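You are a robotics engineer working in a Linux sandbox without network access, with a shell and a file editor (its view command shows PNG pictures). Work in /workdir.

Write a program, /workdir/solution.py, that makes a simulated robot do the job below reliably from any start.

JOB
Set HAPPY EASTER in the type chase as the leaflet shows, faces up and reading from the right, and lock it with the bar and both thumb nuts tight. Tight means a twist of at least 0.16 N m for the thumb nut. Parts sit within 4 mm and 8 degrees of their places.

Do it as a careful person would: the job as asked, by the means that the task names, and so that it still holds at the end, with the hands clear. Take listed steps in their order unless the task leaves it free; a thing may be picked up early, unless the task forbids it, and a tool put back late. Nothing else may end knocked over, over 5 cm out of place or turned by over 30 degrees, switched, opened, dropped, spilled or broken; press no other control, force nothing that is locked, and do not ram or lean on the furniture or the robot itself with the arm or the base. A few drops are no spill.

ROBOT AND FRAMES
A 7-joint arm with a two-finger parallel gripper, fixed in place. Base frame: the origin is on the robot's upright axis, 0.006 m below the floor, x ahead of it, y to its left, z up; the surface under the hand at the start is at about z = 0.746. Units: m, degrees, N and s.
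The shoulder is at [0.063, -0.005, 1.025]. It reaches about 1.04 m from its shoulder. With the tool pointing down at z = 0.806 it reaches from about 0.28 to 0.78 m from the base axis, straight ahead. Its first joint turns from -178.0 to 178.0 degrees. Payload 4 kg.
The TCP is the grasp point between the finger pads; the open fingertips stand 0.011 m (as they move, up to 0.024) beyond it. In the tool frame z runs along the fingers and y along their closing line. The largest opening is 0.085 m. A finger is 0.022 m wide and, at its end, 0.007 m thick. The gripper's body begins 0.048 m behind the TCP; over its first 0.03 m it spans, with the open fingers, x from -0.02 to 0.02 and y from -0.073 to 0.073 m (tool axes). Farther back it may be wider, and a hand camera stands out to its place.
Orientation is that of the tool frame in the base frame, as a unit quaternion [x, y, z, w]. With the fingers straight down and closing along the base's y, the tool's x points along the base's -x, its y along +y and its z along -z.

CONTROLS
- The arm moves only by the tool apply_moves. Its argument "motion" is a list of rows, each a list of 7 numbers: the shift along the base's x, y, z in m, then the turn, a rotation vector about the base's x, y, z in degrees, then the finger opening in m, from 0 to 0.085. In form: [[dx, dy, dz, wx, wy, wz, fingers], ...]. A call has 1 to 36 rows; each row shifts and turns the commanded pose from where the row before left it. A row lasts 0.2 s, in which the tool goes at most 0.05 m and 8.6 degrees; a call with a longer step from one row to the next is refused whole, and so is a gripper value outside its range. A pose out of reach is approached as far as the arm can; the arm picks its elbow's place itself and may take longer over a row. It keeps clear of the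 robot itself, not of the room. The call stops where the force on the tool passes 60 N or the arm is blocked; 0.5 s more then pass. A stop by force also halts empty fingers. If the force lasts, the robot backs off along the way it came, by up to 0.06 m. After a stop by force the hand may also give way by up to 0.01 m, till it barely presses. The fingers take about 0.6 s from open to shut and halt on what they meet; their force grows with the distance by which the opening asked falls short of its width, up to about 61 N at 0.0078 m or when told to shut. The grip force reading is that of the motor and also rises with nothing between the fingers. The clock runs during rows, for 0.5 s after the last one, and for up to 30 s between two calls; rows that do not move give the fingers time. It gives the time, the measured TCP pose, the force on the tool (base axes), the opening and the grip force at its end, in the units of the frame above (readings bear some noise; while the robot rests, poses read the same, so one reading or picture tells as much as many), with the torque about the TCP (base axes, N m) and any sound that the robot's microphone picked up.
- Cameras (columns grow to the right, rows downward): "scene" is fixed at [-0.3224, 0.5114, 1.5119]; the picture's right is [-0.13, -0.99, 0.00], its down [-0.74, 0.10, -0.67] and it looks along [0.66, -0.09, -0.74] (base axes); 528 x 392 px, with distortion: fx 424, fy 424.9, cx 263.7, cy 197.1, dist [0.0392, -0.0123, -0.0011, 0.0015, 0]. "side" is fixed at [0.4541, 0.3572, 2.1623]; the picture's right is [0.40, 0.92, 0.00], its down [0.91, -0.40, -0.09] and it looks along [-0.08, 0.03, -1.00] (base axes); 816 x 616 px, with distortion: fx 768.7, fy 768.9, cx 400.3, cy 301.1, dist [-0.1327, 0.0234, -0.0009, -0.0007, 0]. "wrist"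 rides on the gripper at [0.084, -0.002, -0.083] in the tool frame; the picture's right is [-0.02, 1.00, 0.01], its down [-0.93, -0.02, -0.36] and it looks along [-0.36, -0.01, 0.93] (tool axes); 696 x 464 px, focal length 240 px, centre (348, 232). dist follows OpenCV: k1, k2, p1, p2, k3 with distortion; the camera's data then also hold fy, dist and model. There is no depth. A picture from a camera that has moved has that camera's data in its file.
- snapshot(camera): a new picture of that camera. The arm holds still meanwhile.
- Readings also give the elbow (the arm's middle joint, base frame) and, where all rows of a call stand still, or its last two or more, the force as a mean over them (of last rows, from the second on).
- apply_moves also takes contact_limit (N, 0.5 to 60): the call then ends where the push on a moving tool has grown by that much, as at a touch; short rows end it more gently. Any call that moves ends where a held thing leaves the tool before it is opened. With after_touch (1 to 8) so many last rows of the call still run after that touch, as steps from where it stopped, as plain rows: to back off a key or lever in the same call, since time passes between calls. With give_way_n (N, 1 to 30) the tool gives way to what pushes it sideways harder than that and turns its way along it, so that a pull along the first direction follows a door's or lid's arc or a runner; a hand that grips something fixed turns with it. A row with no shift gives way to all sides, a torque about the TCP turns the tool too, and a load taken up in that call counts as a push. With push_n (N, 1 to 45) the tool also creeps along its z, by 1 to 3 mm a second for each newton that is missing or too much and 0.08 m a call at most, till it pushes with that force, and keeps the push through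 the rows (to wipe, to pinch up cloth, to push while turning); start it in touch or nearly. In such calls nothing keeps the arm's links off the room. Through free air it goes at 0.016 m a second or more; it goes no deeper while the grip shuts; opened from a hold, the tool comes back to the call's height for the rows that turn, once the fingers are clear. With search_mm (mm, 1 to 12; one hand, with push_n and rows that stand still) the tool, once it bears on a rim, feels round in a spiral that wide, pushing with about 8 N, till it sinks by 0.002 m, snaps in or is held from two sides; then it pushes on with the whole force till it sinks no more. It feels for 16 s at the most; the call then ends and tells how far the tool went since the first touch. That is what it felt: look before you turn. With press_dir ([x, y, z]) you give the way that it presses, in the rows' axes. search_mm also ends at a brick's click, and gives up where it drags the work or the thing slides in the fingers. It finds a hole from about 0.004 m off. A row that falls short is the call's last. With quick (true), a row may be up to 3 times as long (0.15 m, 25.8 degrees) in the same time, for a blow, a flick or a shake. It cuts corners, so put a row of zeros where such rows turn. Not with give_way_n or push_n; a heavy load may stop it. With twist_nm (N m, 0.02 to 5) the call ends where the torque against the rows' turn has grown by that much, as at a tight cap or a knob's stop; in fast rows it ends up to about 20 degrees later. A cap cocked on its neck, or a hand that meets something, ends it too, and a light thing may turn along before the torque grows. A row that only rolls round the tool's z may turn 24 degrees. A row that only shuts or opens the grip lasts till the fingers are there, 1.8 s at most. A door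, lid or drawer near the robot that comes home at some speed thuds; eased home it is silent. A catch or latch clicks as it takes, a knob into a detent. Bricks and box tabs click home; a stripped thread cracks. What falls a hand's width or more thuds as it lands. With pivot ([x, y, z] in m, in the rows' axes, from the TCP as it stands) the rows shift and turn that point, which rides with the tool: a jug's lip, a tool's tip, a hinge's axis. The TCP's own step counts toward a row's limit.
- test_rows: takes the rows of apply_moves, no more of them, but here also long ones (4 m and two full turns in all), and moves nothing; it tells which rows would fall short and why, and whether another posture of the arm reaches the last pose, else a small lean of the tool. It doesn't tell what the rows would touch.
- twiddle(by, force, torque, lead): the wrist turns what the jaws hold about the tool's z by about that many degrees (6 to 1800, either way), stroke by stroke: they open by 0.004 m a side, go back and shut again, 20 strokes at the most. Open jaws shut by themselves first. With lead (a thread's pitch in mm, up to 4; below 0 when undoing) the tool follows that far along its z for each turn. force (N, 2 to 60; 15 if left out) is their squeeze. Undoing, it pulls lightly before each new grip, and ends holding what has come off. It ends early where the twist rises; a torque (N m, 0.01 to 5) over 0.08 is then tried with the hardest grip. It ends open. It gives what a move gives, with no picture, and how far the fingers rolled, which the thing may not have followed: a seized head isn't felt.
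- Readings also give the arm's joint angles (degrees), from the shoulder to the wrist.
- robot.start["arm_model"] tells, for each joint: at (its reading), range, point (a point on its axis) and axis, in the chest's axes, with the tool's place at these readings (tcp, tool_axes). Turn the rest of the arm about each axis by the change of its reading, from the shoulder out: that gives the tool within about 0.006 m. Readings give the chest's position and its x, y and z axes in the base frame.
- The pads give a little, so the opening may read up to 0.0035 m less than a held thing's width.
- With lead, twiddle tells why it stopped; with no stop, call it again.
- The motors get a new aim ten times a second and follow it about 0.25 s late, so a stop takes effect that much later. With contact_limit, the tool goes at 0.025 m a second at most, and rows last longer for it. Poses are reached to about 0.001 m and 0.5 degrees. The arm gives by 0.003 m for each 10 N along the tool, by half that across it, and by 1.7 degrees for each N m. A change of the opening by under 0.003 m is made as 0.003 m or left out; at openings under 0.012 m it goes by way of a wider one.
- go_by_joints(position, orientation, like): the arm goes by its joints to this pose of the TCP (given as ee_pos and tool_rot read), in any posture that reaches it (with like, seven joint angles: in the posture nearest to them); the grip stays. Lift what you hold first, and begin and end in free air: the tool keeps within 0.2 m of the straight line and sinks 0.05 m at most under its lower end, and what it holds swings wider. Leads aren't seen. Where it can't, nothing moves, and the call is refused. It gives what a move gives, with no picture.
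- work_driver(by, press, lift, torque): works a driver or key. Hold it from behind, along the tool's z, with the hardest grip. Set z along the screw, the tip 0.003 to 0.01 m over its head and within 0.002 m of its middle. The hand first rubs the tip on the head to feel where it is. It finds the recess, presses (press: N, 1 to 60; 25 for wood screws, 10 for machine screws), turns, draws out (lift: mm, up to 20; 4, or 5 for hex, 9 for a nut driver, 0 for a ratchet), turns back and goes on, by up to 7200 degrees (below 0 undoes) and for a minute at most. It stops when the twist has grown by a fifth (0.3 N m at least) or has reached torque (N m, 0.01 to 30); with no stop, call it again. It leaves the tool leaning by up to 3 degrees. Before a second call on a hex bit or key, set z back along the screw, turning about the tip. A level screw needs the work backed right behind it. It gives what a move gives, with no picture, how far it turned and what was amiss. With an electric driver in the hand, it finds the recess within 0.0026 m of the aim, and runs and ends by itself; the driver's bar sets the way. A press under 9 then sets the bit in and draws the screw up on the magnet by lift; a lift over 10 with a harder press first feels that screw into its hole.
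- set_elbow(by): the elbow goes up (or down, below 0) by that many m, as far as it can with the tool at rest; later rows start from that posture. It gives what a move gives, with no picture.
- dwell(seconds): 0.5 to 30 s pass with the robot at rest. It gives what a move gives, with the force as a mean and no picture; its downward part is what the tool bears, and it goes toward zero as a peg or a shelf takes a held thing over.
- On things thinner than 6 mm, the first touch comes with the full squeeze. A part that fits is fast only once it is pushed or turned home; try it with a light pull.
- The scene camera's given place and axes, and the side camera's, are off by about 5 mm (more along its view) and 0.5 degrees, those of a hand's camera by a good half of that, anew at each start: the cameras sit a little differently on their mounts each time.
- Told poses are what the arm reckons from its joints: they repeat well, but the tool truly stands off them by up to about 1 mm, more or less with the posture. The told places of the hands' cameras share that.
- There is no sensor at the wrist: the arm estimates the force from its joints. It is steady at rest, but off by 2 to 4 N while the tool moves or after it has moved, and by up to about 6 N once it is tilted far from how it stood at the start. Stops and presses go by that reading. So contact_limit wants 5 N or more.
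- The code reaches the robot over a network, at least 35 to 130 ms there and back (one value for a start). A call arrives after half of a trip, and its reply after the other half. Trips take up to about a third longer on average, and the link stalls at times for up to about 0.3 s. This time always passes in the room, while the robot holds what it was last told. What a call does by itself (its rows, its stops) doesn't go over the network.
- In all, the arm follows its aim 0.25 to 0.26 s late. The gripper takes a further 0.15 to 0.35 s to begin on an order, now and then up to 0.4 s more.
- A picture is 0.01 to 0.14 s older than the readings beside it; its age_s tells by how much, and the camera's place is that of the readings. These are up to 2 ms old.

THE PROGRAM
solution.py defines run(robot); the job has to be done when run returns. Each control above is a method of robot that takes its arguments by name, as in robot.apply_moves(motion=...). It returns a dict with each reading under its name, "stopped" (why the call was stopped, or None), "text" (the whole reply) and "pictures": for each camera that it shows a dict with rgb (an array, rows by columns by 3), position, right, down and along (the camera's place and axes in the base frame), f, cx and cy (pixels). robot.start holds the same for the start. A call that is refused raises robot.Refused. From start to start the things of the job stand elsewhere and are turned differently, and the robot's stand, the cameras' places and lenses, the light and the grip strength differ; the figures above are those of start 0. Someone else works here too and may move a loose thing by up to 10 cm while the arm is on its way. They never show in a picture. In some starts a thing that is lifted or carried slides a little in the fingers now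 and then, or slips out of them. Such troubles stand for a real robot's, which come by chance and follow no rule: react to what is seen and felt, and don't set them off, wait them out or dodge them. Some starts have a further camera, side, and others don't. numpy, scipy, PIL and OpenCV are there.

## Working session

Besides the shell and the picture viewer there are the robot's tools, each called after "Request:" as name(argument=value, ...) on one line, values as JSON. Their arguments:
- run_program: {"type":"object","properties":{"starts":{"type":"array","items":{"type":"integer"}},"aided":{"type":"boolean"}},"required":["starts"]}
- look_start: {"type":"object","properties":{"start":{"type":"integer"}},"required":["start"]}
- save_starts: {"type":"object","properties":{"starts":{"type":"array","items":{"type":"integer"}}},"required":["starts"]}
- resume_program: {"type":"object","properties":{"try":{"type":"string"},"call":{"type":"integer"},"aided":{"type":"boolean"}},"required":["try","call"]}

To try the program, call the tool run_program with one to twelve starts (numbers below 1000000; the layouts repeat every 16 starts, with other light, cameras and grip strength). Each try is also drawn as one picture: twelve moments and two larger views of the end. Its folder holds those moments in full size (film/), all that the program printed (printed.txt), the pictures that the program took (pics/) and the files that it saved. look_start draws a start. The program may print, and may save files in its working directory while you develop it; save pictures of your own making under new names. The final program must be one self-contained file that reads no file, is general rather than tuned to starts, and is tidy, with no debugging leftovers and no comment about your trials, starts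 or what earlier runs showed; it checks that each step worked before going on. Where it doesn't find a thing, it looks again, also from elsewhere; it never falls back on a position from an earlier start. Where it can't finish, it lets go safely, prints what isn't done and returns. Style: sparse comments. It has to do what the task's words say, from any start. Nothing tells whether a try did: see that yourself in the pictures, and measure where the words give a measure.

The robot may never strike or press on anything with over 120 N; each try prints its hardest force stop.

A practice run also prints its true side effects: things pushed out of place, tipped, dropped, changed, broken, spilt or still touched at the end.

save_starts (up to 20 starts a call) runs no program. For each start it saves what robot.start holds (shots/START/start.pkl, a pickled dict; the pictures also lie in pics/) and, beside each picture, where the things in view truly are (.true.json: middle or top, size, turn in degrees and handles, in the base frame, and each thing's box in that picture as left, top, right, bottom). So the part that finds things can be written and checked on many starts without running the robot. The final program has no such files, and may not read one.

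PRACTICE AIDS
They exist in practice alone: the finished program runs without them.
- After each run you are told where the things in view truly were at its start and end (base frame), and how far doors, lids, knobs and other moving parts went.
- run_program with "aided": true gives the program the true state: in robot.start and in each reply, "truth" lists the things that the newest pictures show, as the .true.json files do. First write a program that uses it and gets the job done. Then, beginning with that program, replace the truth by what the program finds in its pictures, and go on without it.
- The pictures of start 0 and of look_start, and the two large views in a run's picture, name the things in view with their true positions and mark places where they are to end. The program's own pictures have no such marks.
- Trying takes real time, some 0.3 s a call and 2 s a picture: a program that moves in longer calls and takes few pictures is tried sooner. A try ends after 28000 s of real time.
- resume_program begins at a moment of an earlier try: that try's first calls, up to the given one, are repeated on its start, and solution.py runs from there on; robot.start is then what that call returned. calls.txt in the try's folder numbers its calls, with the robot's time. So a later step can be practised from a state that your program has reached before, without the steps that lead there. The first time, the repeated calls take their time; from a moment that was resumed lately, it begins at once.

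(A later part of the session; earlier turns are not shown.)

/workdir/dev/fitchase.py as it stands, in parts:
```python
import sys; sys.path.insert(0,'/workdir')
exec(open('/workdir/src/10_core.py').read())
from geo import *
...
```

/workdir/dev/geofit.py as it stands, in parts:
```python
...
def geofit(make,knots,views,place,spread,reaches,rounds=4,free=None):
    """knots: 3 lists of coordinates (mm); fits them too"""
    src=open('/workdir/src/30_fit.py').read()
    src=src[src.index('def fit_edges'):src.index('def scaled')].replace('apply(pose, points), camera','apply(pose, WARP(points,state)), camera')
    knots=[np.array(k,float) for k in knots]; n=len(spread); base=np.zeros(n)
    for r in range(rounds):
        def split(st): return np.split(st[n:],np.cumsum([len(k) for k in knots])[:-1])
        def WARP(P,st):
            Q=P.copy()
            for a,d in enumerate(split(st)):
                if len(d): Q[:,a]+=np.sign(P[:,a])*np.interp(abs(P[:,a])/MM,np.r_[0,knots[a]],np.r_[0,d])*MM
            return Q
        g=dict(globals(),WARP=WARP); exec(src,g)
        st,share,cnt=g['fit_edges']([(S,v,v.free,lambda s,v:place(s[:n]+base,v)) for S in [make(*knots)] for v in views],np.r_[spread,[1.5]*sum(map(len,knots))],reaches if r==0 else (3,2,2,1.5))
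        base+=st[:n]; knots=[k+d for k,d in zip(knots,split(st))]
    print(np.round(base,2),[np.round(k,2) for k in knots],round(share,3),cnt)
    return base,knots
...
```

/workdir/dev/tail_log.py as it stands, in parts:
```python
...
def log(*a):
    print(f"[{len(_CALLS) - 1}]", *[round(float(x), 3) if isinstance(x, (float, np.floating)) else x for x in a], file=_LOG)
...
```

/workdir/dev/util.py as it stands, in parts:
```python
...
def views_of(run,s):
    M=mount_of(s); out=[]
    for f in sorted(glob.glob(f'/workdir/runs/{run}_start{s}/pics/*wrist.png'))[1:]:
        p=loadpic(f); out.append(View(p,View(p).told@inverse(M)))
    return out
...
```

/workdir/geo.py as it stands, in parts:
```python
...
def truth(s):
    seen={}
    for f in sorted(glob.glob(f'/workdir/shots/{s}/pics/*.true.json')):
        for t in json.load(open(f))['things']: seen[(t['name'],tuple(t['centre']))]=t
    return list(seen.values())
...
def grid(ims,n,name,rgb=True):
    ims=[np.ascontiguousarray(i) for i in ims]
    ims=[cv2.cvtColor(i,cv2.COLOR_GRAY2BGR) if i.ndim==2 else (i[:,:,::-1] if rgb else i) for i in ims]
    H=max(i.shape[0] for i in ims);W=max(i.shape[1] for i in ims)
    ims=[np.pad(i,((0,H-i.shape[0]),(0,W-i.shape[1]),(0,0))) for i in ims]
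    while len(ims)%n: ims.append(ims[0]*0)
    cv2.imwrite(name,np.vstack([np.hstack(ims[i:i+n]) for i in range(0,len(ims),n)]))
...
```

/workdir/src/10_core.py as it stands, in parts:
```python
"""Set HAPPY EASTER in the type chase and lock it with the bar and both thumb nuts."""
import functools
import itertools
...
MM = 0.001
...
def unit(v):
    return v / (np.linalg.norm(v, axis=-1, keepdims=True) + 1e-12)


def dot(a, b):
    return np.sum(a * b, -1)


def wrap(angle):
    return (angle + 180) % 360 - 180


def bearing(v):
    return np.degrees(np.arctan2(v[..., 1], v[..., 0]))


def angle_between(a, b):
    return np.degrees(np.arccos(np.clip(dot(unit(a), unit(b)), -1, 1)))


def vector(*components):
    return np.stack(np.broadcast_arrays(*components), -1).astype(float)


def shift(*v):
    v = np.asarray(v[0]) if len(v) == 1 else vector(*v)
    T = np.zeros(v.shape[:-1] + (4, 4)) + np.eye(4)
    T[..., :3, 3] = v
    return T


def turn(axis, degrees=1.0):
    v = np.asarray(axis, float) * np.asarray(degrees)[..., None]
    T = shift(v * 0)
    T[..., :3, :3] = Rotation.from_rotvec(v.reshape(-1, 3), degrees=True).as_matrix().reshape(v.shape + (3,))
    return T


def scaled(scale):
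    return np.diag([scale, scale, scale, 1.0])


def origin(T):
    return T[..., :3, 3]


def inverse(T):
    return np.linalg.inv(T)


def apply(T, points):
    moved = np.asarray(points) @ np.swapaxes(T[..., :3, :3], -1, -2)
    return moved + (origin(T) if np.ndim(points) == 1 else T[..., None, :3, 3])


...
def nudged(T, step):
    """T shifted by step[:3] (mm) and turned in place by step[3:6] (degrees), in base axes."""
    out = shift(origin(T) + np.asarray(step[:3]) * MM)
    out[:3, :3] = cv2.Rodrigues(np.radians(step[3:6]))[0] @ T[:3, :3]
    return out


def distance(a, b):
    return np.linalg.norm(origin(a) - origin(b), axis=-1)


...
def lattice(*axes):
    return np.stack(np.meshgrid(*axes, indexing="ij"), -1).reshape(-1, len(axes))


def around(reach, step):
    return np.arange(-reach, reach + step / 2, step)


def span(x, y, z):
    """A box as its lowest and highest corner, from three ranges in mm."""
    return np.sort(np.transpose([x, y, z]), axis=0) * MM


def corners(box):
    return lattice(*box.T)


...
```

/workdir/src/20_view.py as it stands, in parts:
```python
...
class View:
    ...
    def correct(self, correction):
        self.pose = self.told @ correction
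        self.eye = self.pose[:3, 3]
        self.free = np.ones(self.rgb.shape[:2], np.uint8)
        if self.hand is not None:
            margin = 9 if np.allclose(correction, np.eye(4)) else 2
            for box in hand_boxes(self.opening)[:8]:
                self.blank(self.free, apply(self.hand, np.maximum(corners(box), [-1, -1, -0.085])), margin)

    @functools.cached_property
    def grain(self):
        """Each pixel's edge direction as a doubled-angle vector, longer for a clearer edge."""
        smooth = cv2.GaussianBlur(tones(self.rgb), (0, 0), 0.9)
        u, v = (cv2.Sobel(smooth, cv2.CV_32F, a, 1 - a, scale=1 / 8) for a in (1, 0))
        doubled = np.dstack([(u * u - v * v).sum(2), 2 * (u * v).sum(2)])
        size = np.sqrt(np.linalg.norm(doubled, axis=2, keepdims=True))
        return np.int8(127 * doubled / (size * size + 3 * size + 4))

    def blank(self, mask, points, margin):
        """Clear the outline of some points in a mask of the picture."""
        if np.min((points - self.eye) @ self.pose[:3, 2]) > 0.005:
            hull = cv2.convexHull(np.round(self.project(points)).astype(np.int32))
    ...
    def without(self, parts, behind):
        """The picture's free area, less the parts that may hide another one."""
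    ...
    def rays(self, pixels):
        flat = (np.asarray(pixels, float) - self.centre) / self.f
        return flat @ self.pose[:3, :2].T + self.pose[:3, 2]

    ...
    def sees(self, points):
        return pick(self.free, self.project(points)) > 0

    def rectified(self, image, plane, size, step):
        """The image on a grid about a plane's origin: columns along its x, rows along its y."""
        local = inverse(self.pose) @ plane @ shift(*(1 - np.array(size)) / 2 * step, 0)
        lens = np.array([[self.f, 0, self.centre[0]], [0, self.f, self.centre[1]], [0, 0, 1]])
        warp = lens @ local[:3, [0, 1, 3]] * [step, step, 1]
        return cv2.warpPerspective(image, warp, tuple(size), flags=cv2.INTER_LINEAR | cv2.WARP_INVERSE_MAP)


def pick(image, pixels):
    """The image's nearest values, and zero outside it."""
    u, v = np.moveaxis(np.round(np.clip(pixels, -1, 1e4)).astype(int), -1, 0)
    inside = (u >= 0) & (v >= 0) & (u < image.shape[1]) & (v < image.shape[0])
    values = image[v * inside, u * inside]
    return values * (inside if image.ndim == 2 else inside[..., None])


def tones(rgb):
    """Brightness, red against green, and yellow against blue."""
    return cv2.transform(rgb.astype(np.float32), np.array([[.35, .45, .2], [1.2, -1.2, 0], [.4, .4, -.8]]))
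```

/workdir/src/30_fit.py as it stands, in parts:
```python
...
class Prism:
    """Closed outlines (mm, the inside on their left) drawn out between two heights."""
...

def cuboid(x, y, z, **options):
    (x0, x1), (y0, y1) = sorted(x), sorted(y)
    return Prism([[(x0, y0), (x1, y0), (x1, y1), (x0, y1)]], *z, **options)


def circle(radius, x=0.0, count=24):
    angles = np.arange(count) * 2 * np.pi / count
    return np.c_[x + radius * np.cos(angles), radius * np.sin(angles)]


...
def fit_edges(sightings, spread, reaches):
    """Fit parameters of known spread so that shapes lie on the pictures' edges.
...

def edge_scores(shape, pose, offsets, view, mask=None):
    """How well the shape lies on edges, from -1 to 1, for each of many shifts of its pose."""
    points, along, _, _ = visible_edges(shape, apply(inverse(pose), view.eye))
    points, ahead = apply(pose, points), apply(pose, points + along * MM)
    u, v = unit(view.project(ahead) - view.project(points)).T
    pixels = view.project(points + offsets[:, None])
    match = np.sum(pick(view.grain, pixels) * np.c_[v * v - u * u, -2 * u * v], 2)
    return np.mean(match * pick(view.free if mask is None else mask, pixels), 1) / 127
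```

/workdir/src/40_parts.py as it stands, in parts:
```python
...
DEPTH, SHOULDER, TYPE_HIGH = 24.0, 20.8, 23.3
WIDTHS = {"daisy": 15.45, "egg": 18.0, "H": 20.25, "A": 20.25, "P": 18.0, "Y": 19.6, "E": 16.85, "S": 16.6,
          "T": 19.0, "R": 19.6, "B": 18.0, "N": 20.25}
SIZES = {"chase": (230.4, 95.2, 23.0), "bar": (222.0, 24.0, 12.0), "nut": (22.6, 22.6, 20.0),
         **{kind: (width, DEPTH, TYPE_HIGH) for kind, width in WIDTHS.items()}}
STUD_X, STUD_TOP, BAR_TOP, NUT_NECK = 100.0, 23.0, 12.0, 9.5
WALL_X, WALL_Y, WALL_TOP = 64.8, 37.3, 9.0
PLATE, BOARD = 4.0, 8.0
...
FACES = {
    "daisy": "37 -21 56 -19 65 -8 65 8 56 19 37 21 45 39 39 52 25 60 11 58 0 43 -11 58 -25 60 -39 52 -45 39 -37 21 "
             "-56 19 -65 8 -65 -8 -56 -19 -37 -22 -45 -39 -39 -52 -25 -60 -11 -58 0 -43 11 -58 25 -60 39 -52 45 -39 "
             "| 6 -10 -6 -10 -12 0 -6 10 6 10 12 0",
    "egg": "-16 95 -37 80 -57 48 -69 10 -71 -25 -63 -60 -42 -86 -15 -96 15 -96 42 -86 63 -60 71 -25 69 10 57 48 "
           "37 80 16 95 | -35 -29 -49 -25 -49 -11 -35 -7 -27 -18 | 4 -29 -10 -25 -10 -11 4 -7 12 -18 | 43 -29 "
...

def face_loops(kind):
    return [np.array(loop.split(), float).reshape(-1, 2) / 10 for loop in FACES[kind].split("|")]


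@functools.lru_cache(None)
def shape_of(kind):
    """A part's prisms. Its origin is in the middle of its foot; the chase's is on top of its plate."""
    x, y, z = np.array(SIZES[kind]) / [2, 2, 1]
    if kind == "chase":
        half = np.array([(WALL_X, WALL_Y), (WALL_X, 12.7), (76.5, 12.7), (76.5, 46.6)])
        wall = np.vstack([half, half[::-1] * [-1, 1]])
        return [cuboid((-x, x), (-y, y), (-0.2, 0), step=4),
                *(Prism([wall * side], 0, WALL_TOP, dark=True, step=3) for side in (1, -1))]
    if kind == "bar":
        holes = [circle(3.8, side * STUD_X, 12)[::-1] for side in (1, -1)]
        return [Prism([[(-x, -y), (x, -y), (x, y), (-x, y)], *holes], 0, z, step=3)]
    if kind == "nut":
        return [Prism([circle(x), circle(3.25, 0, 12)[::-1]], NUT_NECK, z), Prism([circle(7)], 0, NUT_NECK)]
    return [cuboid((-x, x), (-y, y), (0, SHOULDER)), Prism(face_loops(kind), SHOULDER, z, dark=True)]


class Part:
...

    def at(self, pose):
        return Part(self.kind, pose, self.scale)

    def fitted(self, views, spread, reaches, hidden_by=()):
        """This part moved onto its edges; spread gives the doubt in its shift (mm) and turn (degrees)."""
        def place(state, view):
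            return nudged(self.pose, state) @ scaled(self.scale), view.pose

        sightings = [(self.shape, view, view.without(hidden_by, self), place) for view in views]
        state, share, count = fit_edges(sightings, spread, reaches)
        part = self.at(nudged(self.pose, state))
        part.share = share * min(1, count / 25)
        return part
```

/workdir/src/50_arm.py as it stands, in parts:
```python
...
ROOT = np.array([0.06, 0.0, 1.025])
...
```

Request:
resume_program(try="009_start2", call=174, aided=true)

```text
start 2: the program ran to its end; ended at 665 s after 188 calls; force stops 0; side effects: the hand isn't clear of ty bar; picture: runs/012_start2/film.png
truly, at the start (base frame, m): type chase middle [0.498, 0.004, 0.751], turned 133.0 degrees; daisy ornament block middle [0.593, 0.315, 0.756], turned 142.0 degrees; letter h block middle [0.59, -0.217, 0.749], turned 136.0 degrees; letter a block middle [0.328, 0.276, 0.749], turned -66.0 degrees; letter p block middle [0.345, 0.375, 0.749], turned 81.0 degrees; letter p block middle [0.274, -0.257, 0.749], turned 95.0 degrees; letter y block middle [0.424, -0.291, 0.756], turned -116.0 degrees; daisy ornament block middle [0.325, -0.196, 0.749], turned 112.0 degrees; letter e block middle [0.585, 0.214, 0.756], turned -75.0 degrees; letter a block middle [0.517, 0.187, 0.756], turned -117.0 degrees; letter s block middle [0.457, 0.186, 0.756], turned -65.0 degrees; letter t block middle [0.278, -0.184, 0.749], turned -118.0 degrees; letter e block middle [0.558, 0.316, 0.756], turned -8.0 degrees; letter r block middle [0.592, -0.162, 0.749], turned -53.0 degrees; egg ornament block middle [0.658, 0.223, 0.749], turned 105.0 degrees; lock bar middle [0.504, -0.317, 0.751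], turned -75.0 degrees
truly, at the end (base frame, m): type chase middle [0.528, 0.083, 0.751], turned -179.0 degrees; daisy ornament block middle [0.592, 0.319, 0.756], turned 143.0 degrees; letter h block middle [0.49, 0.057, 0.754], turned -179.0 degrees; letter a block middle [0.328, 0.276, 0.749], turned -66.0 degrees; letter p block middle [0.345, 0.375, 0.749], turned 81.0 degrees; letter p block middle [0.274, -0.257, 0.749], turned 95.0 degrees; letter y block middle [0.424, -0.291, 0.756], turned -116.0 degrees; daisy ornament block middle [0.472, 0.057, 0.754], turned -179.0 degrees; letter e block middle [0.584, 0.218, 0.756], turned -74.0 degrees; letter a block middle [0.51, 0.058, 0.754], turned -179.0 degrees; letter s block middle [0.457, 0.188, 0.756], turned -64.0 degrees; letter t block middle [0.278, -0.184, 0.749], turned -118.0 degrees; letter e block middle [0.556, 0.32, 0.756], turned -7.0 degrees; letter r block middle [0.592, -0.162, 0.749], turned -53.0 degrees; egg ornament block middle [0.658, 0.223, 0.749], turned 105.0 degrees; lock bar middle [0.528, 0.083, 0.748], turned -179.0 degrees
```

```bash
cd /workdir && grep -v apply_moves runs/$(ls runs | tail -1)/log.txt | sed 's/np.float64//g' | cut -c1-300 | head -50
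```

```text
[2] ((132.8), (0.63))
[6] stroke 80 -80 8 0 {} False -0.04 -0.9 -80
[12] stroke 80 -80 8 0 {} False 0.0 0.3 -80
[24] free [-0.18, 0.01, -0.09, 0.08, -0.03, -0.03, -0.15, -0.02]
[26] ((132.9), (0.56))
[30] stroke -60 60 8 0.003 {'twist_nm': 0.2} False 0.05 7.5 60
[36] stroke -60 60 8 0.003 {'twist_nm': 0.2} True 0.02 -0.6 14
[42]    slow [0.23, -0.05, -0.09, 0.15, 0.24] -0.6
[48] stroke -60 60 8 0.003 {'twist_nm': 0.2} True -0.08 -0.1 43
[54]    slow [0.4, 0.34, 0.18, 0.19, 0.3] 0.9
[58] ((132.1), (0.6))
[62] stroke 80 -80 8 0 {} False 0.07 -1.3 -80
[68] stroke 80 -80 8 0 {} False 0.02 -0.8 -80
[80] free [0.09, 0.03, -0.05, -0.03, 0.01, 0.12, -0.01, -0.03]
[82] ((132.3), (0.6))
[86] stroke -60 60 8 0.003 {'twist_nm': 0.25} False -0.03 7.1 60
[92] stroke -60 60 8 0.003 {'twist_nm': 0.25} False 0.1 6.9 60
[98] stroke -60 60 8 0.003 {'twist_nm': 0.25} True 0.03 0.0 9
[104]    slow [0.41, 0.34, 0.44, 0.33, 0.16] -0.7
[108] ((127.8), (0.57))
[112] stroke 80 -80 8 0 {} False 0.08 -0.8 -80
[118] stroke 80 -80 8 0 {} False 0.02 -0.1 -80
[130] free [0.07, -0.08, 0.01, 0.03, -0.01, -0.01, -0.04, -0.07]
[132] ((11.3), (0.1))
[136] stroke -60 60 5 0.003 {'twist_nm': 0.15} True 0.0 -0.7 -57
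[142]    slow [0.08, 0.11, 0.02, 0.17, 0.1] -0.1
[148] stroke -60 60 5 0.003 {'twist_nm': 0.15} True 0.12 -0.9 -49
[154]    slow [0.04, 0.11, 0.0, 0.03, 0.07] -1.4
[160] stroke -60 60 5 0.003 {'twist_nm': 0.15} True 0.26 -0.7 -55
[166]    slow [-0.06, -0.09, 0.09, 0.1, -0.06] 0.0
[172] stroke -60 60 5 0.003 {'twist_nm': 0.15} False 0.11 6.1 60
[178] stroke -60 60 5 0.003 {'twist_nm': 0.15} True -0.07 0.1 2
[184]    slow [0.35, 0.26, 0.3, 0.33, 0.36] -1.1
[188] ((13.2), (0.11))
[188] real 272.612 cpu 2.652
```

```bash
cd /workdir
python3 - <<'E'
s=open('/workdir/src/20_view.py').read()
a=s.index('    def rectified'); b=s.index('def pick')
s=s[:a]+'''    def homography(self, plane):
        lens = np.array([[self.f, 0, self.centre[0]], [0, self.f, self.centre[1]], [0, 0, 1]])
        return lens @ (inverse(self.pose) @ plane)[:3, [0, 1, 3]]

    def rectified(self, image, plane, size, step, method=cv2.INTER_LINEAR):
        """The image on a square grid about a plane's origin: columns along its x, rows along its y."""
        corner = plane @ shift((X + Y) * (1 - size) / 2 * step)
        return warped(image, self.homography(corner) * [step, step, 1], (size, size), method)

    def halved(self):
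        small = copy.copy(self)
        small.rgb = cv2.resize(self.rgb, None, fx=0.5, fy=0.5, interpolation=cv2.INTER_AREA)
        small.free = cv2.resize(self.free, small.rgb.shape[1::-1], interpolation=cv2.INTER_NEAREST)
        small.f, small.centre = self.f / 2, (self.centre - 0.5) / 2
        return small


def warped(image, homography, shape, method=cv2.INTER_LINEAR):
    return cv2.warpPerspective(image, homography, shape[1::-1], flags=method | cv2.WARP_INVERSE_MAP)


def disc(radius):
    return cv2.getStructuringElement(cv2.MORPH_ELLIPSE, (2 * radius + 1, 2 * radius + 1))


'''+s[b:]
open('/workdir/src/20_view.py','w').write(s)
s=open('/workdir/src/10_core.py').read().replace('import functools','import copy\nimport functools')
open('/workdir/src/10_core.py','w').write(s)
E
cat > src/60_map.py <<'E'


# ---------------------------------------------------------------- maps of the table, on a grid about the shoulder

CELL, GRID = 2 * MM, 1101


def cell_of(points):
    return (points[..., :2] - ROOT[:2]) / CELL + GRID // 2


def point_of(cells, z):
    return vector(*((np.asarray(cells) - GRID // 2) * CELL + ROOT[:2]).T, z)


def level(z):
    return shift(*ROOT[:2], z)


def overlaid(view, other, image, z):
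    """An image from another view, as this one would see it if it all lay at one height."""
    return warped(image, other.homography(level(z)) @ inverse(view.homography(level(z))), view.free.shape)


def matched_heights(view, others):
    """For each pixel the height at which the other views match it, and infinity where they don't."""
    def mean(image):
        return cv2.blur(image, (5, 5))

    grey, *greys = (np.ascontiguousarray(tones(v.rgb)[..., 0]) for v in [view, *others])
    masks = [cv2.erode(other.free, disc(3), borderValue=0) for other in others]
    middle = mean(grey)
    variance = mean(grey * grey) - middle ** 2 + 8
    levels = view.eye[2] - 1 / np.arange(0.8, 7.5, 0.07)
    scores = []
    for z in levels:
        total, count = 0, 0
        for other, image, mask in zip(others, greys, masks):
            image, seen = overlaid(view, other, image, z), overlaid(view, other, mask, z)
            centre = mean(image)
            likeness = (mean(grey * image) - middle * centre) / np.sqrt(variance * (mean(image * image) - centre ** 2 + 8))
            total, count = total + np.maximum(likeness, 0.2) * seen, count + seen
        scores.append(cv2.blur(total / np.maximum(count, 2), (3, 3)))
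    scores = np.array(scores)
    best = np.clip(scores.argmax(0), 1, len(levels) - 2)
    below, peak, above = (np.take_along_axis(scores, best[None] + i, 0)[0] for i in (-1, 0, 1))
    best = best + np.clip((above - below) / np.maximum(4 * peak - 2 * below - 2 * above, 1e-6), -1, 1)
    return np.float32(np.where((peak > 0.66) & (view.free > 0), np.interp(best, np.arange(len(levels)), levels), np.inf))


def looks_flat(view, others, z):
    own, agree, count = tones(view.rgb), 0, 0
    for other in others:
        seen = overlaid(view, other, other.free, z).astype(int)
        difference = np.linalg.norm(own - tones(overlaid(view, other, other.rgb, z)), axis=2)
        agree, count = agree + seen * (cv2.blur(difference, (3, 3)) < 8 + 0.12 * own[..., 0]), count + seen
    return (agree >= 2) & (agree >= 0.6 * count)


def measure_clutter(views):
    """The table's height, and a map of how far things rise over it."""
    views = [view.halved() for view in views]
    nearby = [sorted(views, key=lambda other: distance(view.pose, other.pose))[1:] for view in views]
    matched = [matched_heights(view, others[:4]) for view, others in zip(views, nearby)]
    counts, edges = np.histogram(matched, np.arange(0.6, 0.9, MM))
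    table = edges[np.argmax(ndimage.gaussian_filter1d(counts * 1.0, 3))]
    depths = [np.float32(np.where(np.isinf(z) & looks_flat(view, others[:10], table), table, z))
              for view, others, z in zip(views, nearby, matched)]
    size = GRID // 3
    rise, standing = np.zeros((size, size), np.float32), True
    for height in np.arange(0.03, 0.34, 0.008):
        seen, passed, hits = np.zeros((3, size, size), int)
        for view, depth in zip(views, depths):
            z = view.rectified(np.where(view.free, depth + 1, 0), level(table + height), size, 3 * CELL, cv2.INTER_NEAREST)
            seen += z > 0
            passed += (z > 0) & (z - 1 < table + height - 0.012)
            hits += abs(z - 1 - table - height) < 0.007
        standing &= (seen >= 3) & (passed <= 0.12 * seen)
        rise[standing | ((hits >= 3) & (hits > passed))] = height
    return table, cv2.resize(rise, (GRID, GRID), interpolation=cv2.INTER_NEAREST)


def mosaic(views, z):
    """The table's colours from above, and how much each place stands out from what is round it."""
    total = 0
    for view in views:
        rgb = cv2.medianBlur(view.rgb, 3)
        window = min(2 * int(0.04 * view.f / (view.eye[2] - z)) + 1, 151)
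        contrast = np.linalg.norm(tones(rgb) - tones(cv2.medianBlur(rgb, window)), axis=2)
        steep = -unit(view.rays(np.moveaxis(np.indices(view.free.shape)[::-1], 0, 2)))[..., 2]
        weight = cv2.erode(view.free, disc(6)) * np.maximum(steep - 0.45, 0) ** 2
        layers = np.dstack([rgb, np.minimum(contrast / 50, 1), np.ones_like(contrast)]) * weight[..., None]
        total += view.rectified(np.float32(layers), level(z), GRID, CELL)
    return total[..., :3] / (total[..., 4:] + 1e-6), total[..., 3] / (total[..., 4] + 0.02)
E
cat > dev/clutter.py <<'E'
from dev.util import *
ims=[]
for s in map(int,sys.argv[2:]):
    V=views_of(sys.argv[1],s)
    if sys.argv[1]!='004': V=V[1:23]
    t=time.time(); table,rise=measure_clutter(V); t1=time.time(); rgb,sal=mosaic(V,table+.013)
    ch=[t for t in truth(s) if 'chase' in t['name']][0]
    print(s,round(table,4),ch['foot_top_z'][0],round(t1-t,1),round(time.time()-t1,1))
    M=cv2.getRotationMatrix2D((550,550),bearing(np.array(ch['centre'])-ROOT)-90,1)
    f=lambda im:cv2.resize(cv2.warpAffine(im,M,(GRID,GRID))[::-1][20:560,70:1030],None,fx=.62,fy=.62,interpolation=cv2.INTER_AREA)
    h=cv2.applyColorMap(np.uint8(rise/.34*255),cv2.COLORMAP_TURBO)[...,::-1]
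    ims+=[f(np.uint8(rgb)),f(np.where(rise[...,None]>0,h,np.uint8(rgb*.6))),f(np.uint8(np.dstack([sal]*3)*255))]
grid(ims,3,'v/a.jpg')
E
python3 -m dev.clutter 004 7 8 0 9
```

```text
7 0.727 0.73 6.5 0.5
8 0.751 0.748 6.7 0.5
0 0.745 0.746 6.8 0.6
9 0.742 0.74 6.8 0.5
```

View /workdir/v/a.jpg

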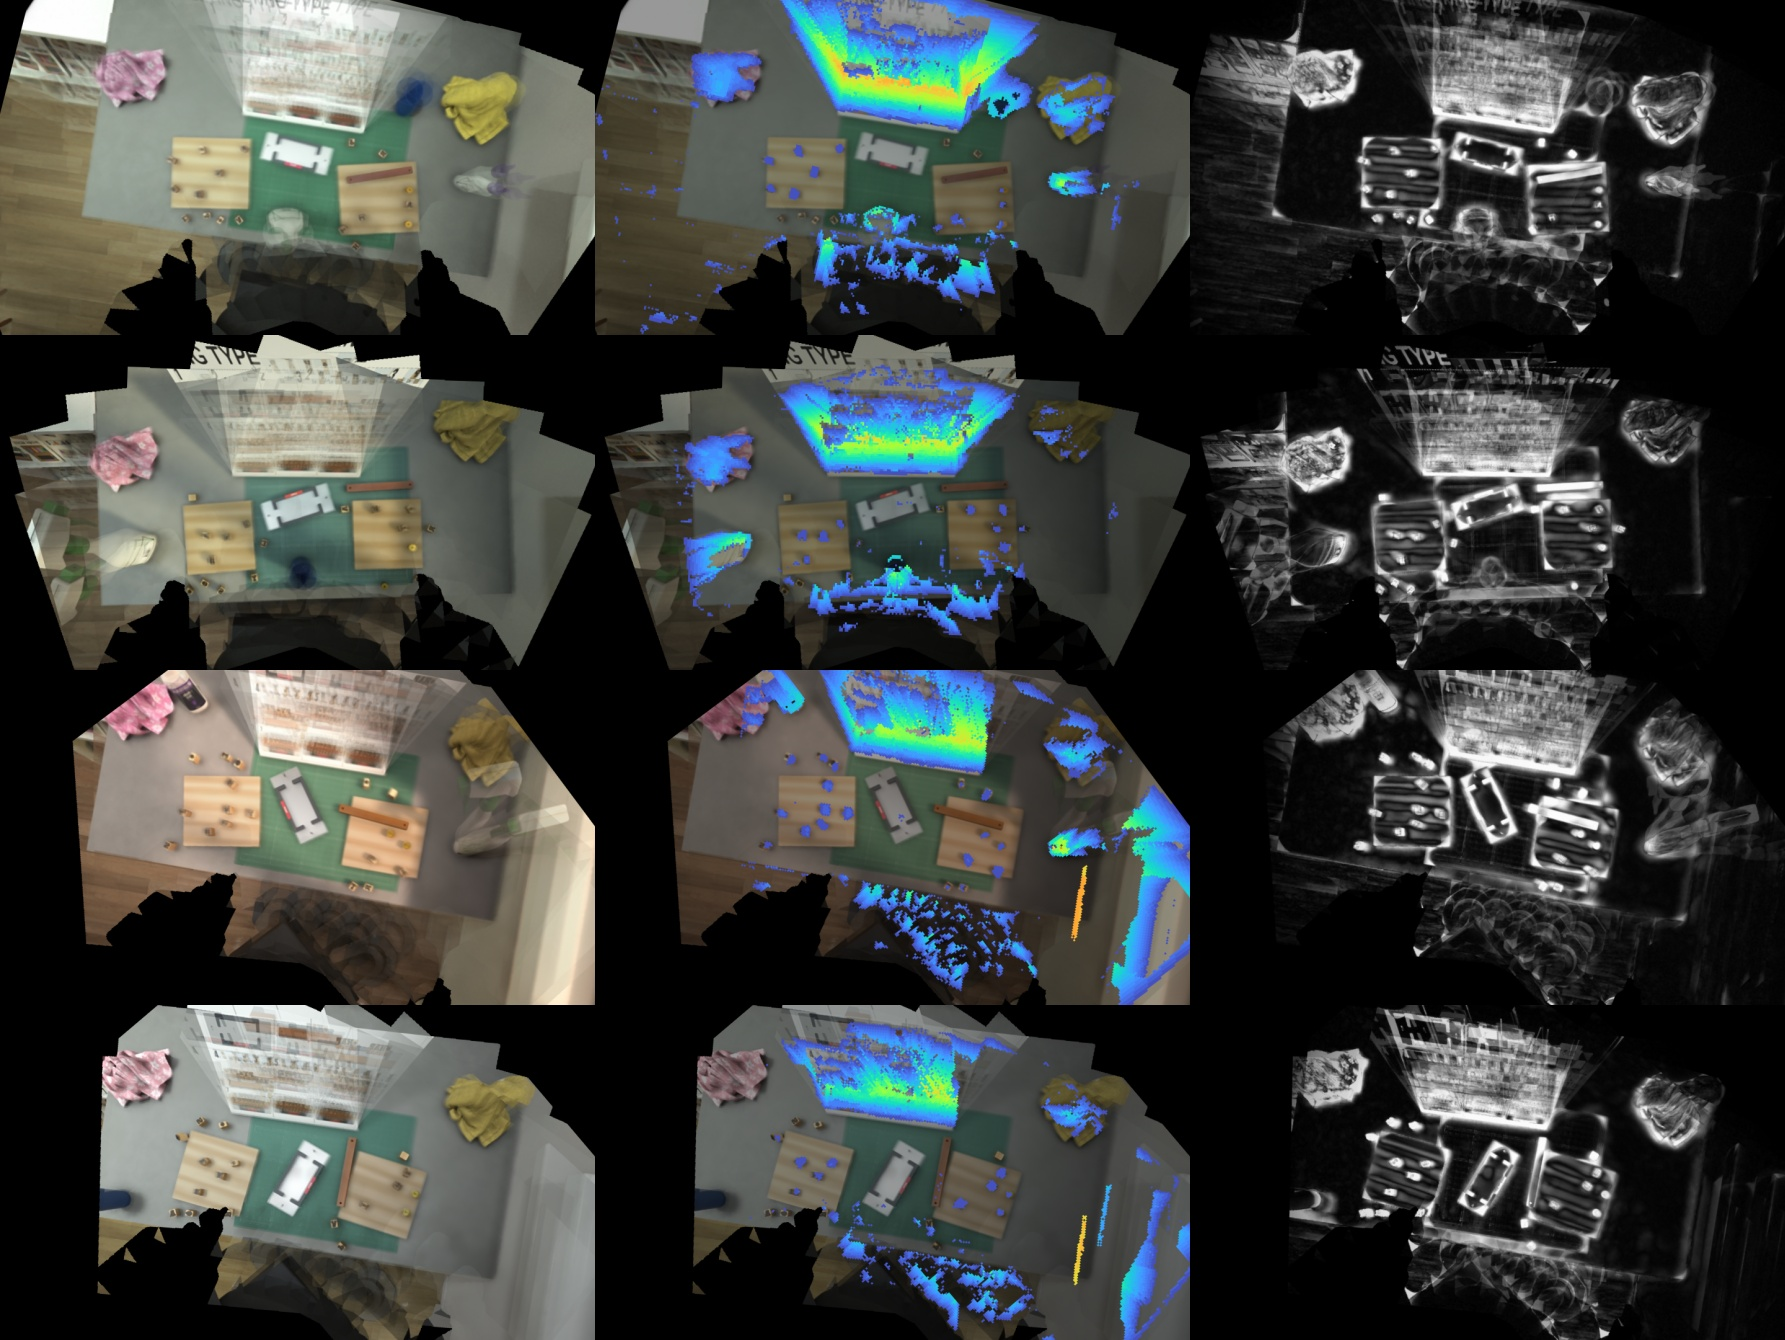

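```bash
cd /workdir && python3 - <<'E'
s=open('/workdir/src/10_core.py').read().replace('return np.diag([scale, scale, scale, 1.0])','return np.diag([*np.ones(3) * scale, 1])')
open('/workdir/src/10_core.py','w').write(s)
s=open('/workdir/src/40_parts.py').read()
s=s.replace('''         **{kind: (width''','''         "block": (20.0, 20.0, 20.0), **{kind: (width''')
s=s.replace('''    return [cuboid((-x, x), (-y, y), (0, SHOULDER))''','''    if kind == "block":
        return [cuboid((-x, x), (-y, y), (0, z))]
    return [cuboid((-x, x), (-y, y), (0, SHOULDER))''')
s=s[:s.index('    def at(self, pose)')]+'''    def at(self, pose):
        return Part(self.kind, pose, self.scale)

    def upright(self):
        return self.at(shift(self.centre) @ turn(Z, bearing(self.pose[:3, 0])) @ shift(-self.box.mean(0)))

    def fitted(self, views, spread, reaches=(5, 3, 2, 1.5), hidden_by=()):
        """This part moved onto its edges; spread is the doubt in its shift (mm), turn (degrees) and size (%)."""
        def changed(state):
            scale = self.scale * (1 + state[6:] / 100) if len(state) > 6 else self.scale
            return nudged(middle, state) @ shift(-self.box.mean(0) * scale / self.scale), scale

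        def place(state, view):
            pose, scale = changed(state)
            return pose @ scaled(scale), view.pose

        middle = self.pose @ shift(self.box.mean(0))
        sightings = [(self.shape, view, view.without(hidden_by, self), place) for view in views]
        state, share, count = fit_edges(sightings, spread, reaches)
        part = Part(self.kind, *changed(state))
        part.share = share * min(1, count / 25)
        return part

    def slid(self, views, offsets):
        """This part at the one of many shifts that puts it best on edges."""
        scores = np.mean([edge_scores(self.shape, self.pose @ scaled(self.scale), offsets, view) for view in views], 0)
        part = self.at(shift(offsets[scores.argmax()]) @ self.pose)
        part.share = scores.max()
        return part


def best_of(parts, count=1):
    return sorted(parts, key=lambda part: -part.share)[:count]
'''
open('/workdir/src/40_parts.py','w').write(s)
s=open('/workdir/src/30_fit.py').read()
s=s.replace('def edge_scores(shape, pose, offsets, view, mask=None):','def edge_scores(shape, pose, offsets, view):').replace('view.free if mask is None else mask','view.free')
s=s.replace('''    return np.mean(match * pick(view.free, pixels), 1) / 127''','''    return np.sum(match * pick(view.free, pixels), 1) / (127 * len(points) + 1)''')
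open('/workdir/src/30_fit.py','w').write(s)
E
cat > src/70_find.py <<'E'


# ---------------------------------------------------------------- finding parts in pictures

def peaks(image, radius, least):
    """Cells of the local maxima, highest first."""
    rows, columns = np.nonzero((image >= cv2.dilate(image, np.ones((2 * radius + 1,) * 2))) & (image > least))
    return np.c_[columns, rows][np.argsort(-image[rows, columns])]


def pattern_poses(image, pattern, z, count):
    """Where on a map a pattern of weights, given in mm, fits best."""
    cells = np.moveaxis(np.meshgrid(around(130, CELL / MM), around(130, CELL / MM)), 0, 2)
    best, turns = np.zeros((2, *image.shape), np.float32)
    for yaw in range(0, 180, 4):
        inside, outside = pattern(*np.moveaxis(abs(cells @ turn(Z, yaw)[:2, :2]), 2, 0))
        score = cv2.filter2D(image, -1, inside / inside.sum() - outside / outside.sum())
        turns[score > best] = yaw
        best = np.maximum(best, score)
    return [shift(point_of(cell, z)) @ turn(Z, pick(turns, cell)) for cell in peaks(best, 6, 0.01)[:count]]


def views_on(point, views, count):
    seeing = [view for view in views if view.sees(point + corners(span(*[(-12, 12)] * 3))).all()]
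    return sorted(seeing, key=lambda view: np.linalg.norm(view.eye - point))[:count]


def find_chase(views, colours, table):
    def pattern(x, y):
        plate = (y < 44) & (x > 82) & (x < 106) | (y < 32) & (x < 58)
        return plate, (x < 75) & (y < 45) & ((y > 36) | (x > 63) & (y > 12))

    found = []
    for pose in pattern_poses(np.log(colours.min(2) + 30), pattern, table + PLATE * MM, 5):
        near = views_on(origin(pose), views, 8)
        found.append(Part("chase", pose, 1.0).fitted(near, [4, 4, 3, 0, 0, 3, 5], (5, 4, 3, 2, 2)))
    if not found or best_of(found)[0].share < 0.35:
        return None
    chase = best_of(found)[0]
    label = lattice(around(25, 2), [-42], [WALL_TOP]) * MM * chase.scale
    redness = tones(colours)[..., 1]
    return chase.at(max((chase.pose, chase.pose @ turn(Z, 180)), key=lambda p: pick(redness, cell_of(apply(p, label))).sum()))


def find_bar(views, contrast, table, scale):
    def pattern(x, y):
        return (x < 108 * scale) & (y < 10), (x < 128 * scale) & (y < 30) & ((y > 18) | (x > 117 * scale))

    found = []
    for pose in pattern_poses(contrast, pattern, table + 6 * MM, 8):
        near = views_on(origin(pose), views, 8)
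        offsets = lattice(around(10, 2.5), around(8, 2), around(6, 3)) * MM @ pose[:3, :3].T
        if near:
            guesses = [Part("bar", pose @ turn(Z, yaw), scale).slid(near, offsets) for yaw in around(3, 1.5)]
            found.append(best_of(guesses)[0].fitted(near, [4, 4, 4, 4, 4, 2], (5, 4, 3, 2, 1.5)))
    return best_of(found, 3)


def blobs(contrast):
    smooth = cv2.GaussianBlur(contrast, (0, 0), 3.5)
    xx, yy, xy = (cv2.Sobel(smooth, -1, *order, scale=-3) for order in ((2, 0), (0, 2), (1, 1)))
    return (xx + yy) / 2 - np.hypot((xx - yy) / 2, xy)


@functools.lru_cache(None)
def face_templates():
    """Every face at every ten degrees in 1 mm pixels: its name, its pattern and its extent."""
    names, patterns, masks = list(itertools.product(FACES, range(0, 360, 10))), [], []
    for kind, yaw in names:
        def drawn(loops):
            canvas = np.zeros((31 * 8, 31 * 8), np.float32)
            cv2.fillPoly(canvas, [np.int32(loop @ turn(Z, -yaw)[:2, :2] * 8 + 124) for loop in loops], 1)
            return cv2.GaussianBlur(cv2.resize(canvas, (31, 31), interpolation=cv2.INTER_AREA), (0, 0), 0.6).ravel()

        dark, mask = drawn(face_loops(kind)), drawn([rectangle(WIDTHS[kind] / 2, DEPTH / 2)]) > 0.5
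        patterns.append(unit((dark[mask].mean() - dark) * mask))
        masks.append(mask)
    return names, np.float32(patterns).T, np.float32(masks).T


def face_guesses(middle, normal, view, scale):
    """Blocks whose face may be the one that looks along a normal near a point."""
    names, patterns, masks = face_templates()
    step = MM * float(np.mean(scale))
    plane = shift(middle + normal * 11 * MM) @ turn(unit(np.cross(Z, normal)), angle_between(Z, normal))
    patch = cv2.resize(view.rectified(view.rgb, plane, 2 * 55, step / 2), (55, 55), interpolation=cv2.INTER_AREA)
    patch = np.log(np.float32(patch[..., 0]) + 20)
    windows = np.lib.stride_tricks.sliding_window_view(patch - patch.mean(), (31, 31)).reshape(-1, 31 * 31)
    spread = windows ** 2 @ masks - (windows @ masks) ** 2 / masks.sum(0)
    scores = windows @ patterns / np.sqrt(np.maximum(spread, 0) + 2)
    best = scores.max(0).reshape(len(FACES), -1)
    best = (best * (best >= np.roll(best, 1, 1)) * (best >= np.roll(best, -1, 1))).ravel()
    for i in np.argsort(-best)[:8]:
        row, column = divmod(scores[:, i].argmax(), 25)
        pose = plane @ shift(vector(column - 12, row - 12, -TYPE_HIGH) * step) @ turn(Z, names[i][1])
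        guess = Part(names[i][0], pose, scale)
        guess.share = best[i]
        yield guess, view


def face_likeness(block, view):
    """The part of the block's pattern of dark and light that the picture's colours bear out."""
    plane = block.pose @ scaled(block.scale) @ shift(0, 0, TYPE_HIGH * MM)
    eye = apply(inverse(plane), view.eye)
    relief = eye[:2] / max(eye[2], 0.02) * (TYPE_HIGH - SHOULDER)
    dark, extent = np.zeros((2, 360, 360), np.float32)
    for depth in np.linspace(0, 1, 6):
        cv2.fillPoly(dark, [np.int32((loop + relief * depth) * 10 + 180) for loop in face_loops(block.kind)], 1)
    cv2.fillPoly(extent, [np.int32((rectangle(WIDTHS[block.kind] / 2 - 0.5, 11.3) + relief) * 10 + 180)], 1)
    dark, extent = (cv2.resize(a, (120, 120), interpolation=cv2.INTER_AREA) for a in (dark, extent))
    inside = (extent > 0.5) & (view.rectified(view.free, plane, 120, 0.3 * MM) > 0)
    if inside.sum() < 1500:
        return 0.0
    wanted = cv2.GaussianBlur(dark, (0, 0), 0.6 * np.linalg.norm(eye) / view.f / (0.3 * MM))[inside]
    colours = view.rectified(view.rgb, plane, 120, 0.3 * MM)[inside] + 10.0
    terms = np.c_[np.log(colours), colours / 100, np.ones(len(wanted))]
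    left = wanted - terms @ np.linalg.lstsq(terms, wanted, rcond=None)[0]
    return (1 - left.var() / wanted.var()) * (np.cov(wanted, colours[:, 0])[0, 1] < 0)


def settled(part, views, others):
    """The part fitted once more, as standing straight if it nearly does."""
    if part.tilt > 5:
        return part
    return part.upright().fitted(views, [1, 1, 1, 0, 0, 0 if part.kind == "nut" else 2], (3, 2, 1.5), others)


def read_block(middle, normals, views, scale, others):
    """The best match for a block near a point, with its face along one of some normals."""
    def facing(normal):
        return sorted(views, key=lambda v: -dot(unit(v.eye - middle), normal) ** 3 / np.linalg.norm(v.eye - middle))

    guesses = [guess for normal in normals for guess in face_guesses(middle, normal, facing(normal)[0], scale)]
    found = []
    for guess, view in sorted(guesses, key=lambda g: -g[0].share)[:6 + len(normals) // 2]:
        sight = unit(apply(guess.pose, guess.size * Z) - view.eye)
        lean = 4 if len(normals) == 1 else 12
        block = guess.slid(views, np.outer(around(14, 1) * MM, sight))
        block = settled(block.fitted(views, [2, 2, 2, lean, lean, 6], (5, 4, 3, 2, 1.5), others), views, others)
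        block.share = (block.share + 2 * np.mean([face_likeness(block, v) for v in facing(block.pose[:3, 2])[:2]])) / 3
        found.append(block)
    return best_of(found)[0]


def search_body(middle, body, turns, spread, views, others):
    """The best match for a plain body near a point, turned in one of some ways."""
    offsets = lattice(around(10, 2), around(10, 2), around(7.5, 2.5)) * MM
    small = [view.halved() for view in views]
    guesses = [body.at(shift(middle) @ way @ shift(-body.box.mean(0))).slid(small, offsets) for way in turns]
    return best_of([guess.fitted(views, spread, (6, 5, 4, 3, 2, 1.5), others) for guess in best_of(guesses, 3)])[0]
E
python3 - <<'E'
s=open('/workdir/src/30_fit.py').read()
a=s.index('def cuboid'); b=s.index('def circle')
s=s[:a]+'''def rectangle(x, y):
    return np.array([(-x, -y), (x, -y), (x, y), (-x, y)])


'''+s[b:]
open('/workdir/src/30_fit.py','w').write(s)
s=open('/workdir/src/40_parts.py').read()
s=s.replace('cuboid((-x, x), (-y, y), (-0.2, 0), step=4)','Prism([rectangle(x, y)], -0.2, 0, step=4)').replace('[(-x, -y), (x, -y), (x, y), (-x, y)], *holes','rectangle(x, y), *holes').replace('cuboid((-x, x), (-y, y), (0, z))','Prism([rectangle(x, y)], 0, z)').replace('cuboid((-x, x), (-y, y), (0, SHOULDER))','Prism([rectangle(x, y)], 0, SHOULDER)')
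s=s.replace('def face_loops','@functools.lru_cache(None)\ndef face_loops')
open('/workdir/src/40_parts.py','w').write(s)
s=open('/workdir/src/20_view.py').read()
s=s.replace('''    def halved(self):
        small = copy.copy(self)
''','''    @functools.cached_property
    def halved(self):
        small = copy.copy(self)
        vars(small).pop("grain", None)
''').replace('''        self.eye = self.pose[:3, 3]
''','''        self.eye = origin(self.pose)
        vars(self).pop("halved", None)
''')
open('/workdir/src/20_view.py','w').write(s)
E
sed -i 's/view.halved()/view.halved/' src/60_map.py src/70_find.py
cat >> dev/util.py <<'E'
def kind_of(n): return n.split()[1].upper() if "letter" in n else n.split()[0] if "ornament" in n else n.split()[1]
E
cat > dev/t1.py <<'E'
from dev.util import *
for s in (0,2,4,5,6,7,8,9,10,11,14,15):
    V=views_of('004',s); T=truth(s); ch=[t for t in T if 'chase' in t['name']][0]; br=[t for t in T if 'bar' in t['name']][0]
    table=ch['foot_top_z'][0]; rgb,sal=mosaic(V,table+.013); t0=time.time()
    c=find_chase(V,rgb,table); t1=time.time()
    B=find_bar(V,sal,table,c.scale)
    bl=blobs(sal); cells=peaks(bl,6,.02); P=point_of(cells,0)
    ok=(np.linalg.norm(P[:,:2]-c.centre[:2],axis=1)<.5)&np.any(abs(apply(inverse(c.pose),P)[:,:2])>[.125,.055],1); P=P[ok]; val=pick(bl,cells[ok])
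    D=np.linalg.norm(np.array([t['centre'][:2] for t in T if 'block' in t['name']])[:,None]-P[:,:2],axis=2)
    print(s,np.round((c.centre-ch['centre'])[:2]/MM),round(wrap(bearing(c.pose[:3,0])-ch['yaw'])),np.round(c.scale*.232/ch['size'][0],3),'bar',[(round(np.linalg.norm(b.centre-br['centre'])/MM),round(float(b.share),2)) for b in B],'d',np.sort(D.min(1)/MM).round()[-3:],'rank',np.sort(D.argmin(1))[-4:],len(P),np.sort(val[D.argmin(1)])[:2].round(2),'t %.1f %.1f'%(t1-t0,time.time()-t1))
E
cat > dev/t2.py <<'E'
from dev.util import *
V=views_of('005',2); del V[10:14]; del V[4]
for v in V: v.correct(nudged(np.eye(4),[-1.27, 3.81, -1.07, -0.22, -0.12, -0.04]))
rng=np.random.default_rng(0)
for t in [t for t in truth(2) if 'block' in t['name']]+[dict(name='letter '+n,centre=c,yaw=y) for n,c,y in (('b',(.441,.296),-90),('n',(.5,.234),-93),('nut',(.416,-.344),0),('-',(.41,.18),0),('-',(.45,.24),0))]:
    m=np.r_[t['centre'][:2]+rng.uniform(-.007,.007,2),.737+.016]; W=views_on(m,V,4); t0=time.time()
    b=read_block(m,[Z],W,1.006,[]); t1=time.time()
    n=search_body(m,Part('nut',np.eye(4),1.006),[np.eye(4)],[2,2,2,0,0,0],W,[]); t2=time.time()
    c=search_body(m,Part('block',np.eye(4),1.06),turn(Z,np.arange(0,90,10)),[2,2,2,0,0,5,15,15,15],W,[])
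    print(kind_of(t['name']),b.kind,round(b.share,2),np.round((b.centre[:2]-t['centre'][:2])/MM),round(wrap(bearing(b.pose[:3,0])-t['yaw'])),round(b.tilt),'nut %.2f body %.2f'%(n.share,c.share),(c.size/MM).round(),'t %.1f %.1f %.1f'%(t1-t0,t2-t1,time.time()-t2))
E
(python3 -m dev.t1 > v/t1.txt 2>&1 &); python3 -m dev.t2; sleep 25; cat v/t1.txt
```

```text
daisy daisy 0.93 [ 1. -1.] 180 0 nut 0.43 body 0.61 [18. 20. 22.] t 0.4 0.1 0.2
H H 0.85 [ 0. -1.] 1 0 nut 0.38 body 0.79 [21. 21. 21.] t 0.4 0.1 0.3
A A 0.84 [ 1. -1.] -1 0 nut 0.32 body 0.83 [22. 20. 21.] t 0.4 0.1 0.2
P P 0.9 [ 1. -0.] 0 0 nut 0.27 body 0.81 [22. 18. 23.] t 0.3 0.1 0.2
P P 0.83 [ 1. -0.] 0 0 nut 0.29 body 0.71 [22. 18. 21.] t 0.4 0.1 0.3
Y Y 0.85 [ 0. -0.] 0 0 nut 0.33 body 0.88 [19. 24. 21.] t 0.4 0.1 0.2
daisy daisy 0.91 [ 1. -1.] 0 0 nut 0.25 body 0.56 [21. 20. 21.] t 0.4 0.1 0.2
E E 0.87 [ 1. -1.] 0 0 nut 0.27 body 0.67 [21. 21. 23.] t 0.4 0.1 0.2
A A 0.86 [ 0. -1.] -1 0 nut 0.39 body 0.88 [20. 22. 21.] t 0.4 0.1 0.2
S S 0.82 [ 1. -1.] 0 0 nut 0.44 body 0.64 [20. 20. 26.] t 0.3 0.1 0.2
T T 0.81 [ 0. -0.] 1 0 nut 0.34 body 0.68 [19. 21. 21.] t 0.3 0.0 0.2
E E 0.89 [ 1. -0.] 0 0 nut 0.37 body 0.83 [17. 22. 21.] t 0.3 0.0 0.2
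R R 0.87 [ 0. -1.] 0 0 nut 0.28 body 0.81 [22. 20. 21.] t 0.3 0.0 0.2
egg egg 0.87 [ 0. -0.] -1 0 nut 0.30 body 0.93 [24. 18. 21.] t 0.3 0.1 0.2
B B 0.63 [-1.  0.] -1 0 nut 0.35 body 0.88 [17. 23. 19.] t 0.3 0.1 0.2
N N 0.83 [-0.  1.] -2 0 nut 0.41 body 0.65 [20. 20. 25.] t 0.3 0.0 0.2
NUT P 0.31 [-8. -4.] -22 0 nut 0.83 body 0.41 [22. 21. 20.] t 0.3 0.0 0.2
- daisy 0.36 [11.  5.] 89 0 nut 0.24 body 0.29 [20. 22. 24.] t 0.3 0.0 0.3
- P 0.21 [-11.   3.] 170 0 nut 0.16 body 0.27 [20. 22. 22.] t 0.3 0.0 0.2
Traceback (most recent call last):
  File "/workdir/dev/t1.py", line 6, in <module>
    B=find_bar(V,sal,table,c.scale)
                           ^^^^^^^
AttributeError: 'NoneType' object has no attribute 'scale'
```

```bash
cd /workdir && python3 - <<'E'
import sys; sys.path.insert(0,'/workdir')
from dev.util import *
def pattern(x, y):
    plate = (y < 44) & (x > 82) & (x < 106) | (y < 32) & (x < 58)
    return plate, (x < 75) & (y < 45) & ((y > 36) | (x > 63) & (y > 12))
for s in (0,7):
    V=views_of('004',s); T=truth(s); ch=[t for t in T if 'chase' in t['name']][0]; print(ch)
    table=ch['foot_top_z'][0]; rgb,sal=mosaic(V,table+.013)
    for pose in pattern_poses(np.log(rgb.min(2) + 30), pattern, table + PLATE * MM, 4):
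        near = views_on(origin(pose), V, 8)
        c=Part("chase", pose, 1.0).fitted(near, [4, 4, 3, 0, 0, 3, 5], (5, 4, 3, 2, 2))
        print(origin(pose),bearing(pose[:3,0]),len(near),c.share,c.scale)
E
```

```text
{'name': 'type chase', 'centre': [0.435, 0.503, 0.76], 'size': [0.238, 0.099, 0.028], 'yaw': -102.0, 'tilt': 0, 'foot_top_z': [0.746, 0.774], 'box': [424, 146, 619, 248]}
[ 1.15 -0.6   0.75] 0.0 1 0.07837037037037037 [0.9706]
[0.774 0.978 0.75 ] 124.0 1 0.1796875 [1.0002]
[0.736 1.044 0.75 ] 108.0 1 0.1225296442687747 [0.996]
[0.706 1.046 0.75 ] 160.0 1 0.14181818181818182 [1.0123]
{'name': 'type chase', 'centre': [0.608, 0.138, 0.743], 'size': [0.221, 0.092, 0.026], 'yaw': -91.0, 'tilt': 0, 'foot_top_z': [0.73, 0.756], 'box': [370, 182, 520, 251]}
[0.908 1.044 0.734] 108.0 1 0.0 [1.0002]
[ 0.742 -0.87   0.734] 160.0 1 0.11538461538461539 [1.0014]
[1.014 0.854 0.734] 148.0 1 0.1284153005464481 [0.9619]
[ 0.692 -0.856  0.734] 160.0 1 0.08363636363636365 [1.0084]
```

```bash
cd /workdir && python3 - <<'E'
s=open('/workdir/src/70_find.py').read()
s=s.replace('''        plate = (y < 44) & (x > 82) & (x < 106) | (y < 32) & (x < 58)
        return plate, (x < 75) & (y < 45) & ((y > 36) | (x > 63) & (y > 12))

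    found = []
    for pose in pattern_poses(np.log(colours.min(2) + 30), pattern, table + PLATE * MM, 5):''','''        walls = (x < 75) & (y < 45) & ((y > 36) | (x > 63) & (y > 12))
        return walls, (y < 44) & (x > 82) & (x < 106) | (y < 32) & (x < 58)

    found = []
    dark_strips = cv2.morphologyEx(np.log(colours[..., 1] + 30), cv2.MORPH_BLACKHAT, disc(6))
    for pose in pattern_poses(dark_strips, pattern, table + PLATE * MM, 6):''')
open('/workdir/src/70_find.py','w').write(s)
E
python3 -m dev.t1
```

```text
0 [1. 0.] 0 [1.005] bar [(4, 0.92), (51, 0.64), (182, 0.52)] d [12. 13. 22.] rank [ 28  37  47 145] 240 [0.03 0.07] t 1.6 4.4
2 [ 5. -3.] 0 [1.006] bar [(290, 0.76), (375, 0.74), (252, 0.67)] d [12. 16. 16.] rank [ 39  40  48 170] 204 [0.03 0.08] t 1.4 4.6Traceback (most recent call last):
  File "<frozen runpy>", line 203, in _run_module_as_main
  File "<frozen runpy>", line 88, in _run_code
  File "/workdir/dev/t1.py", line 6, in <module>
    B=find_bar(V,sal,table,c.scale)
                           ^^^^^^^
AttributeError: 'NoneType' object has no attribute 'scale'
```

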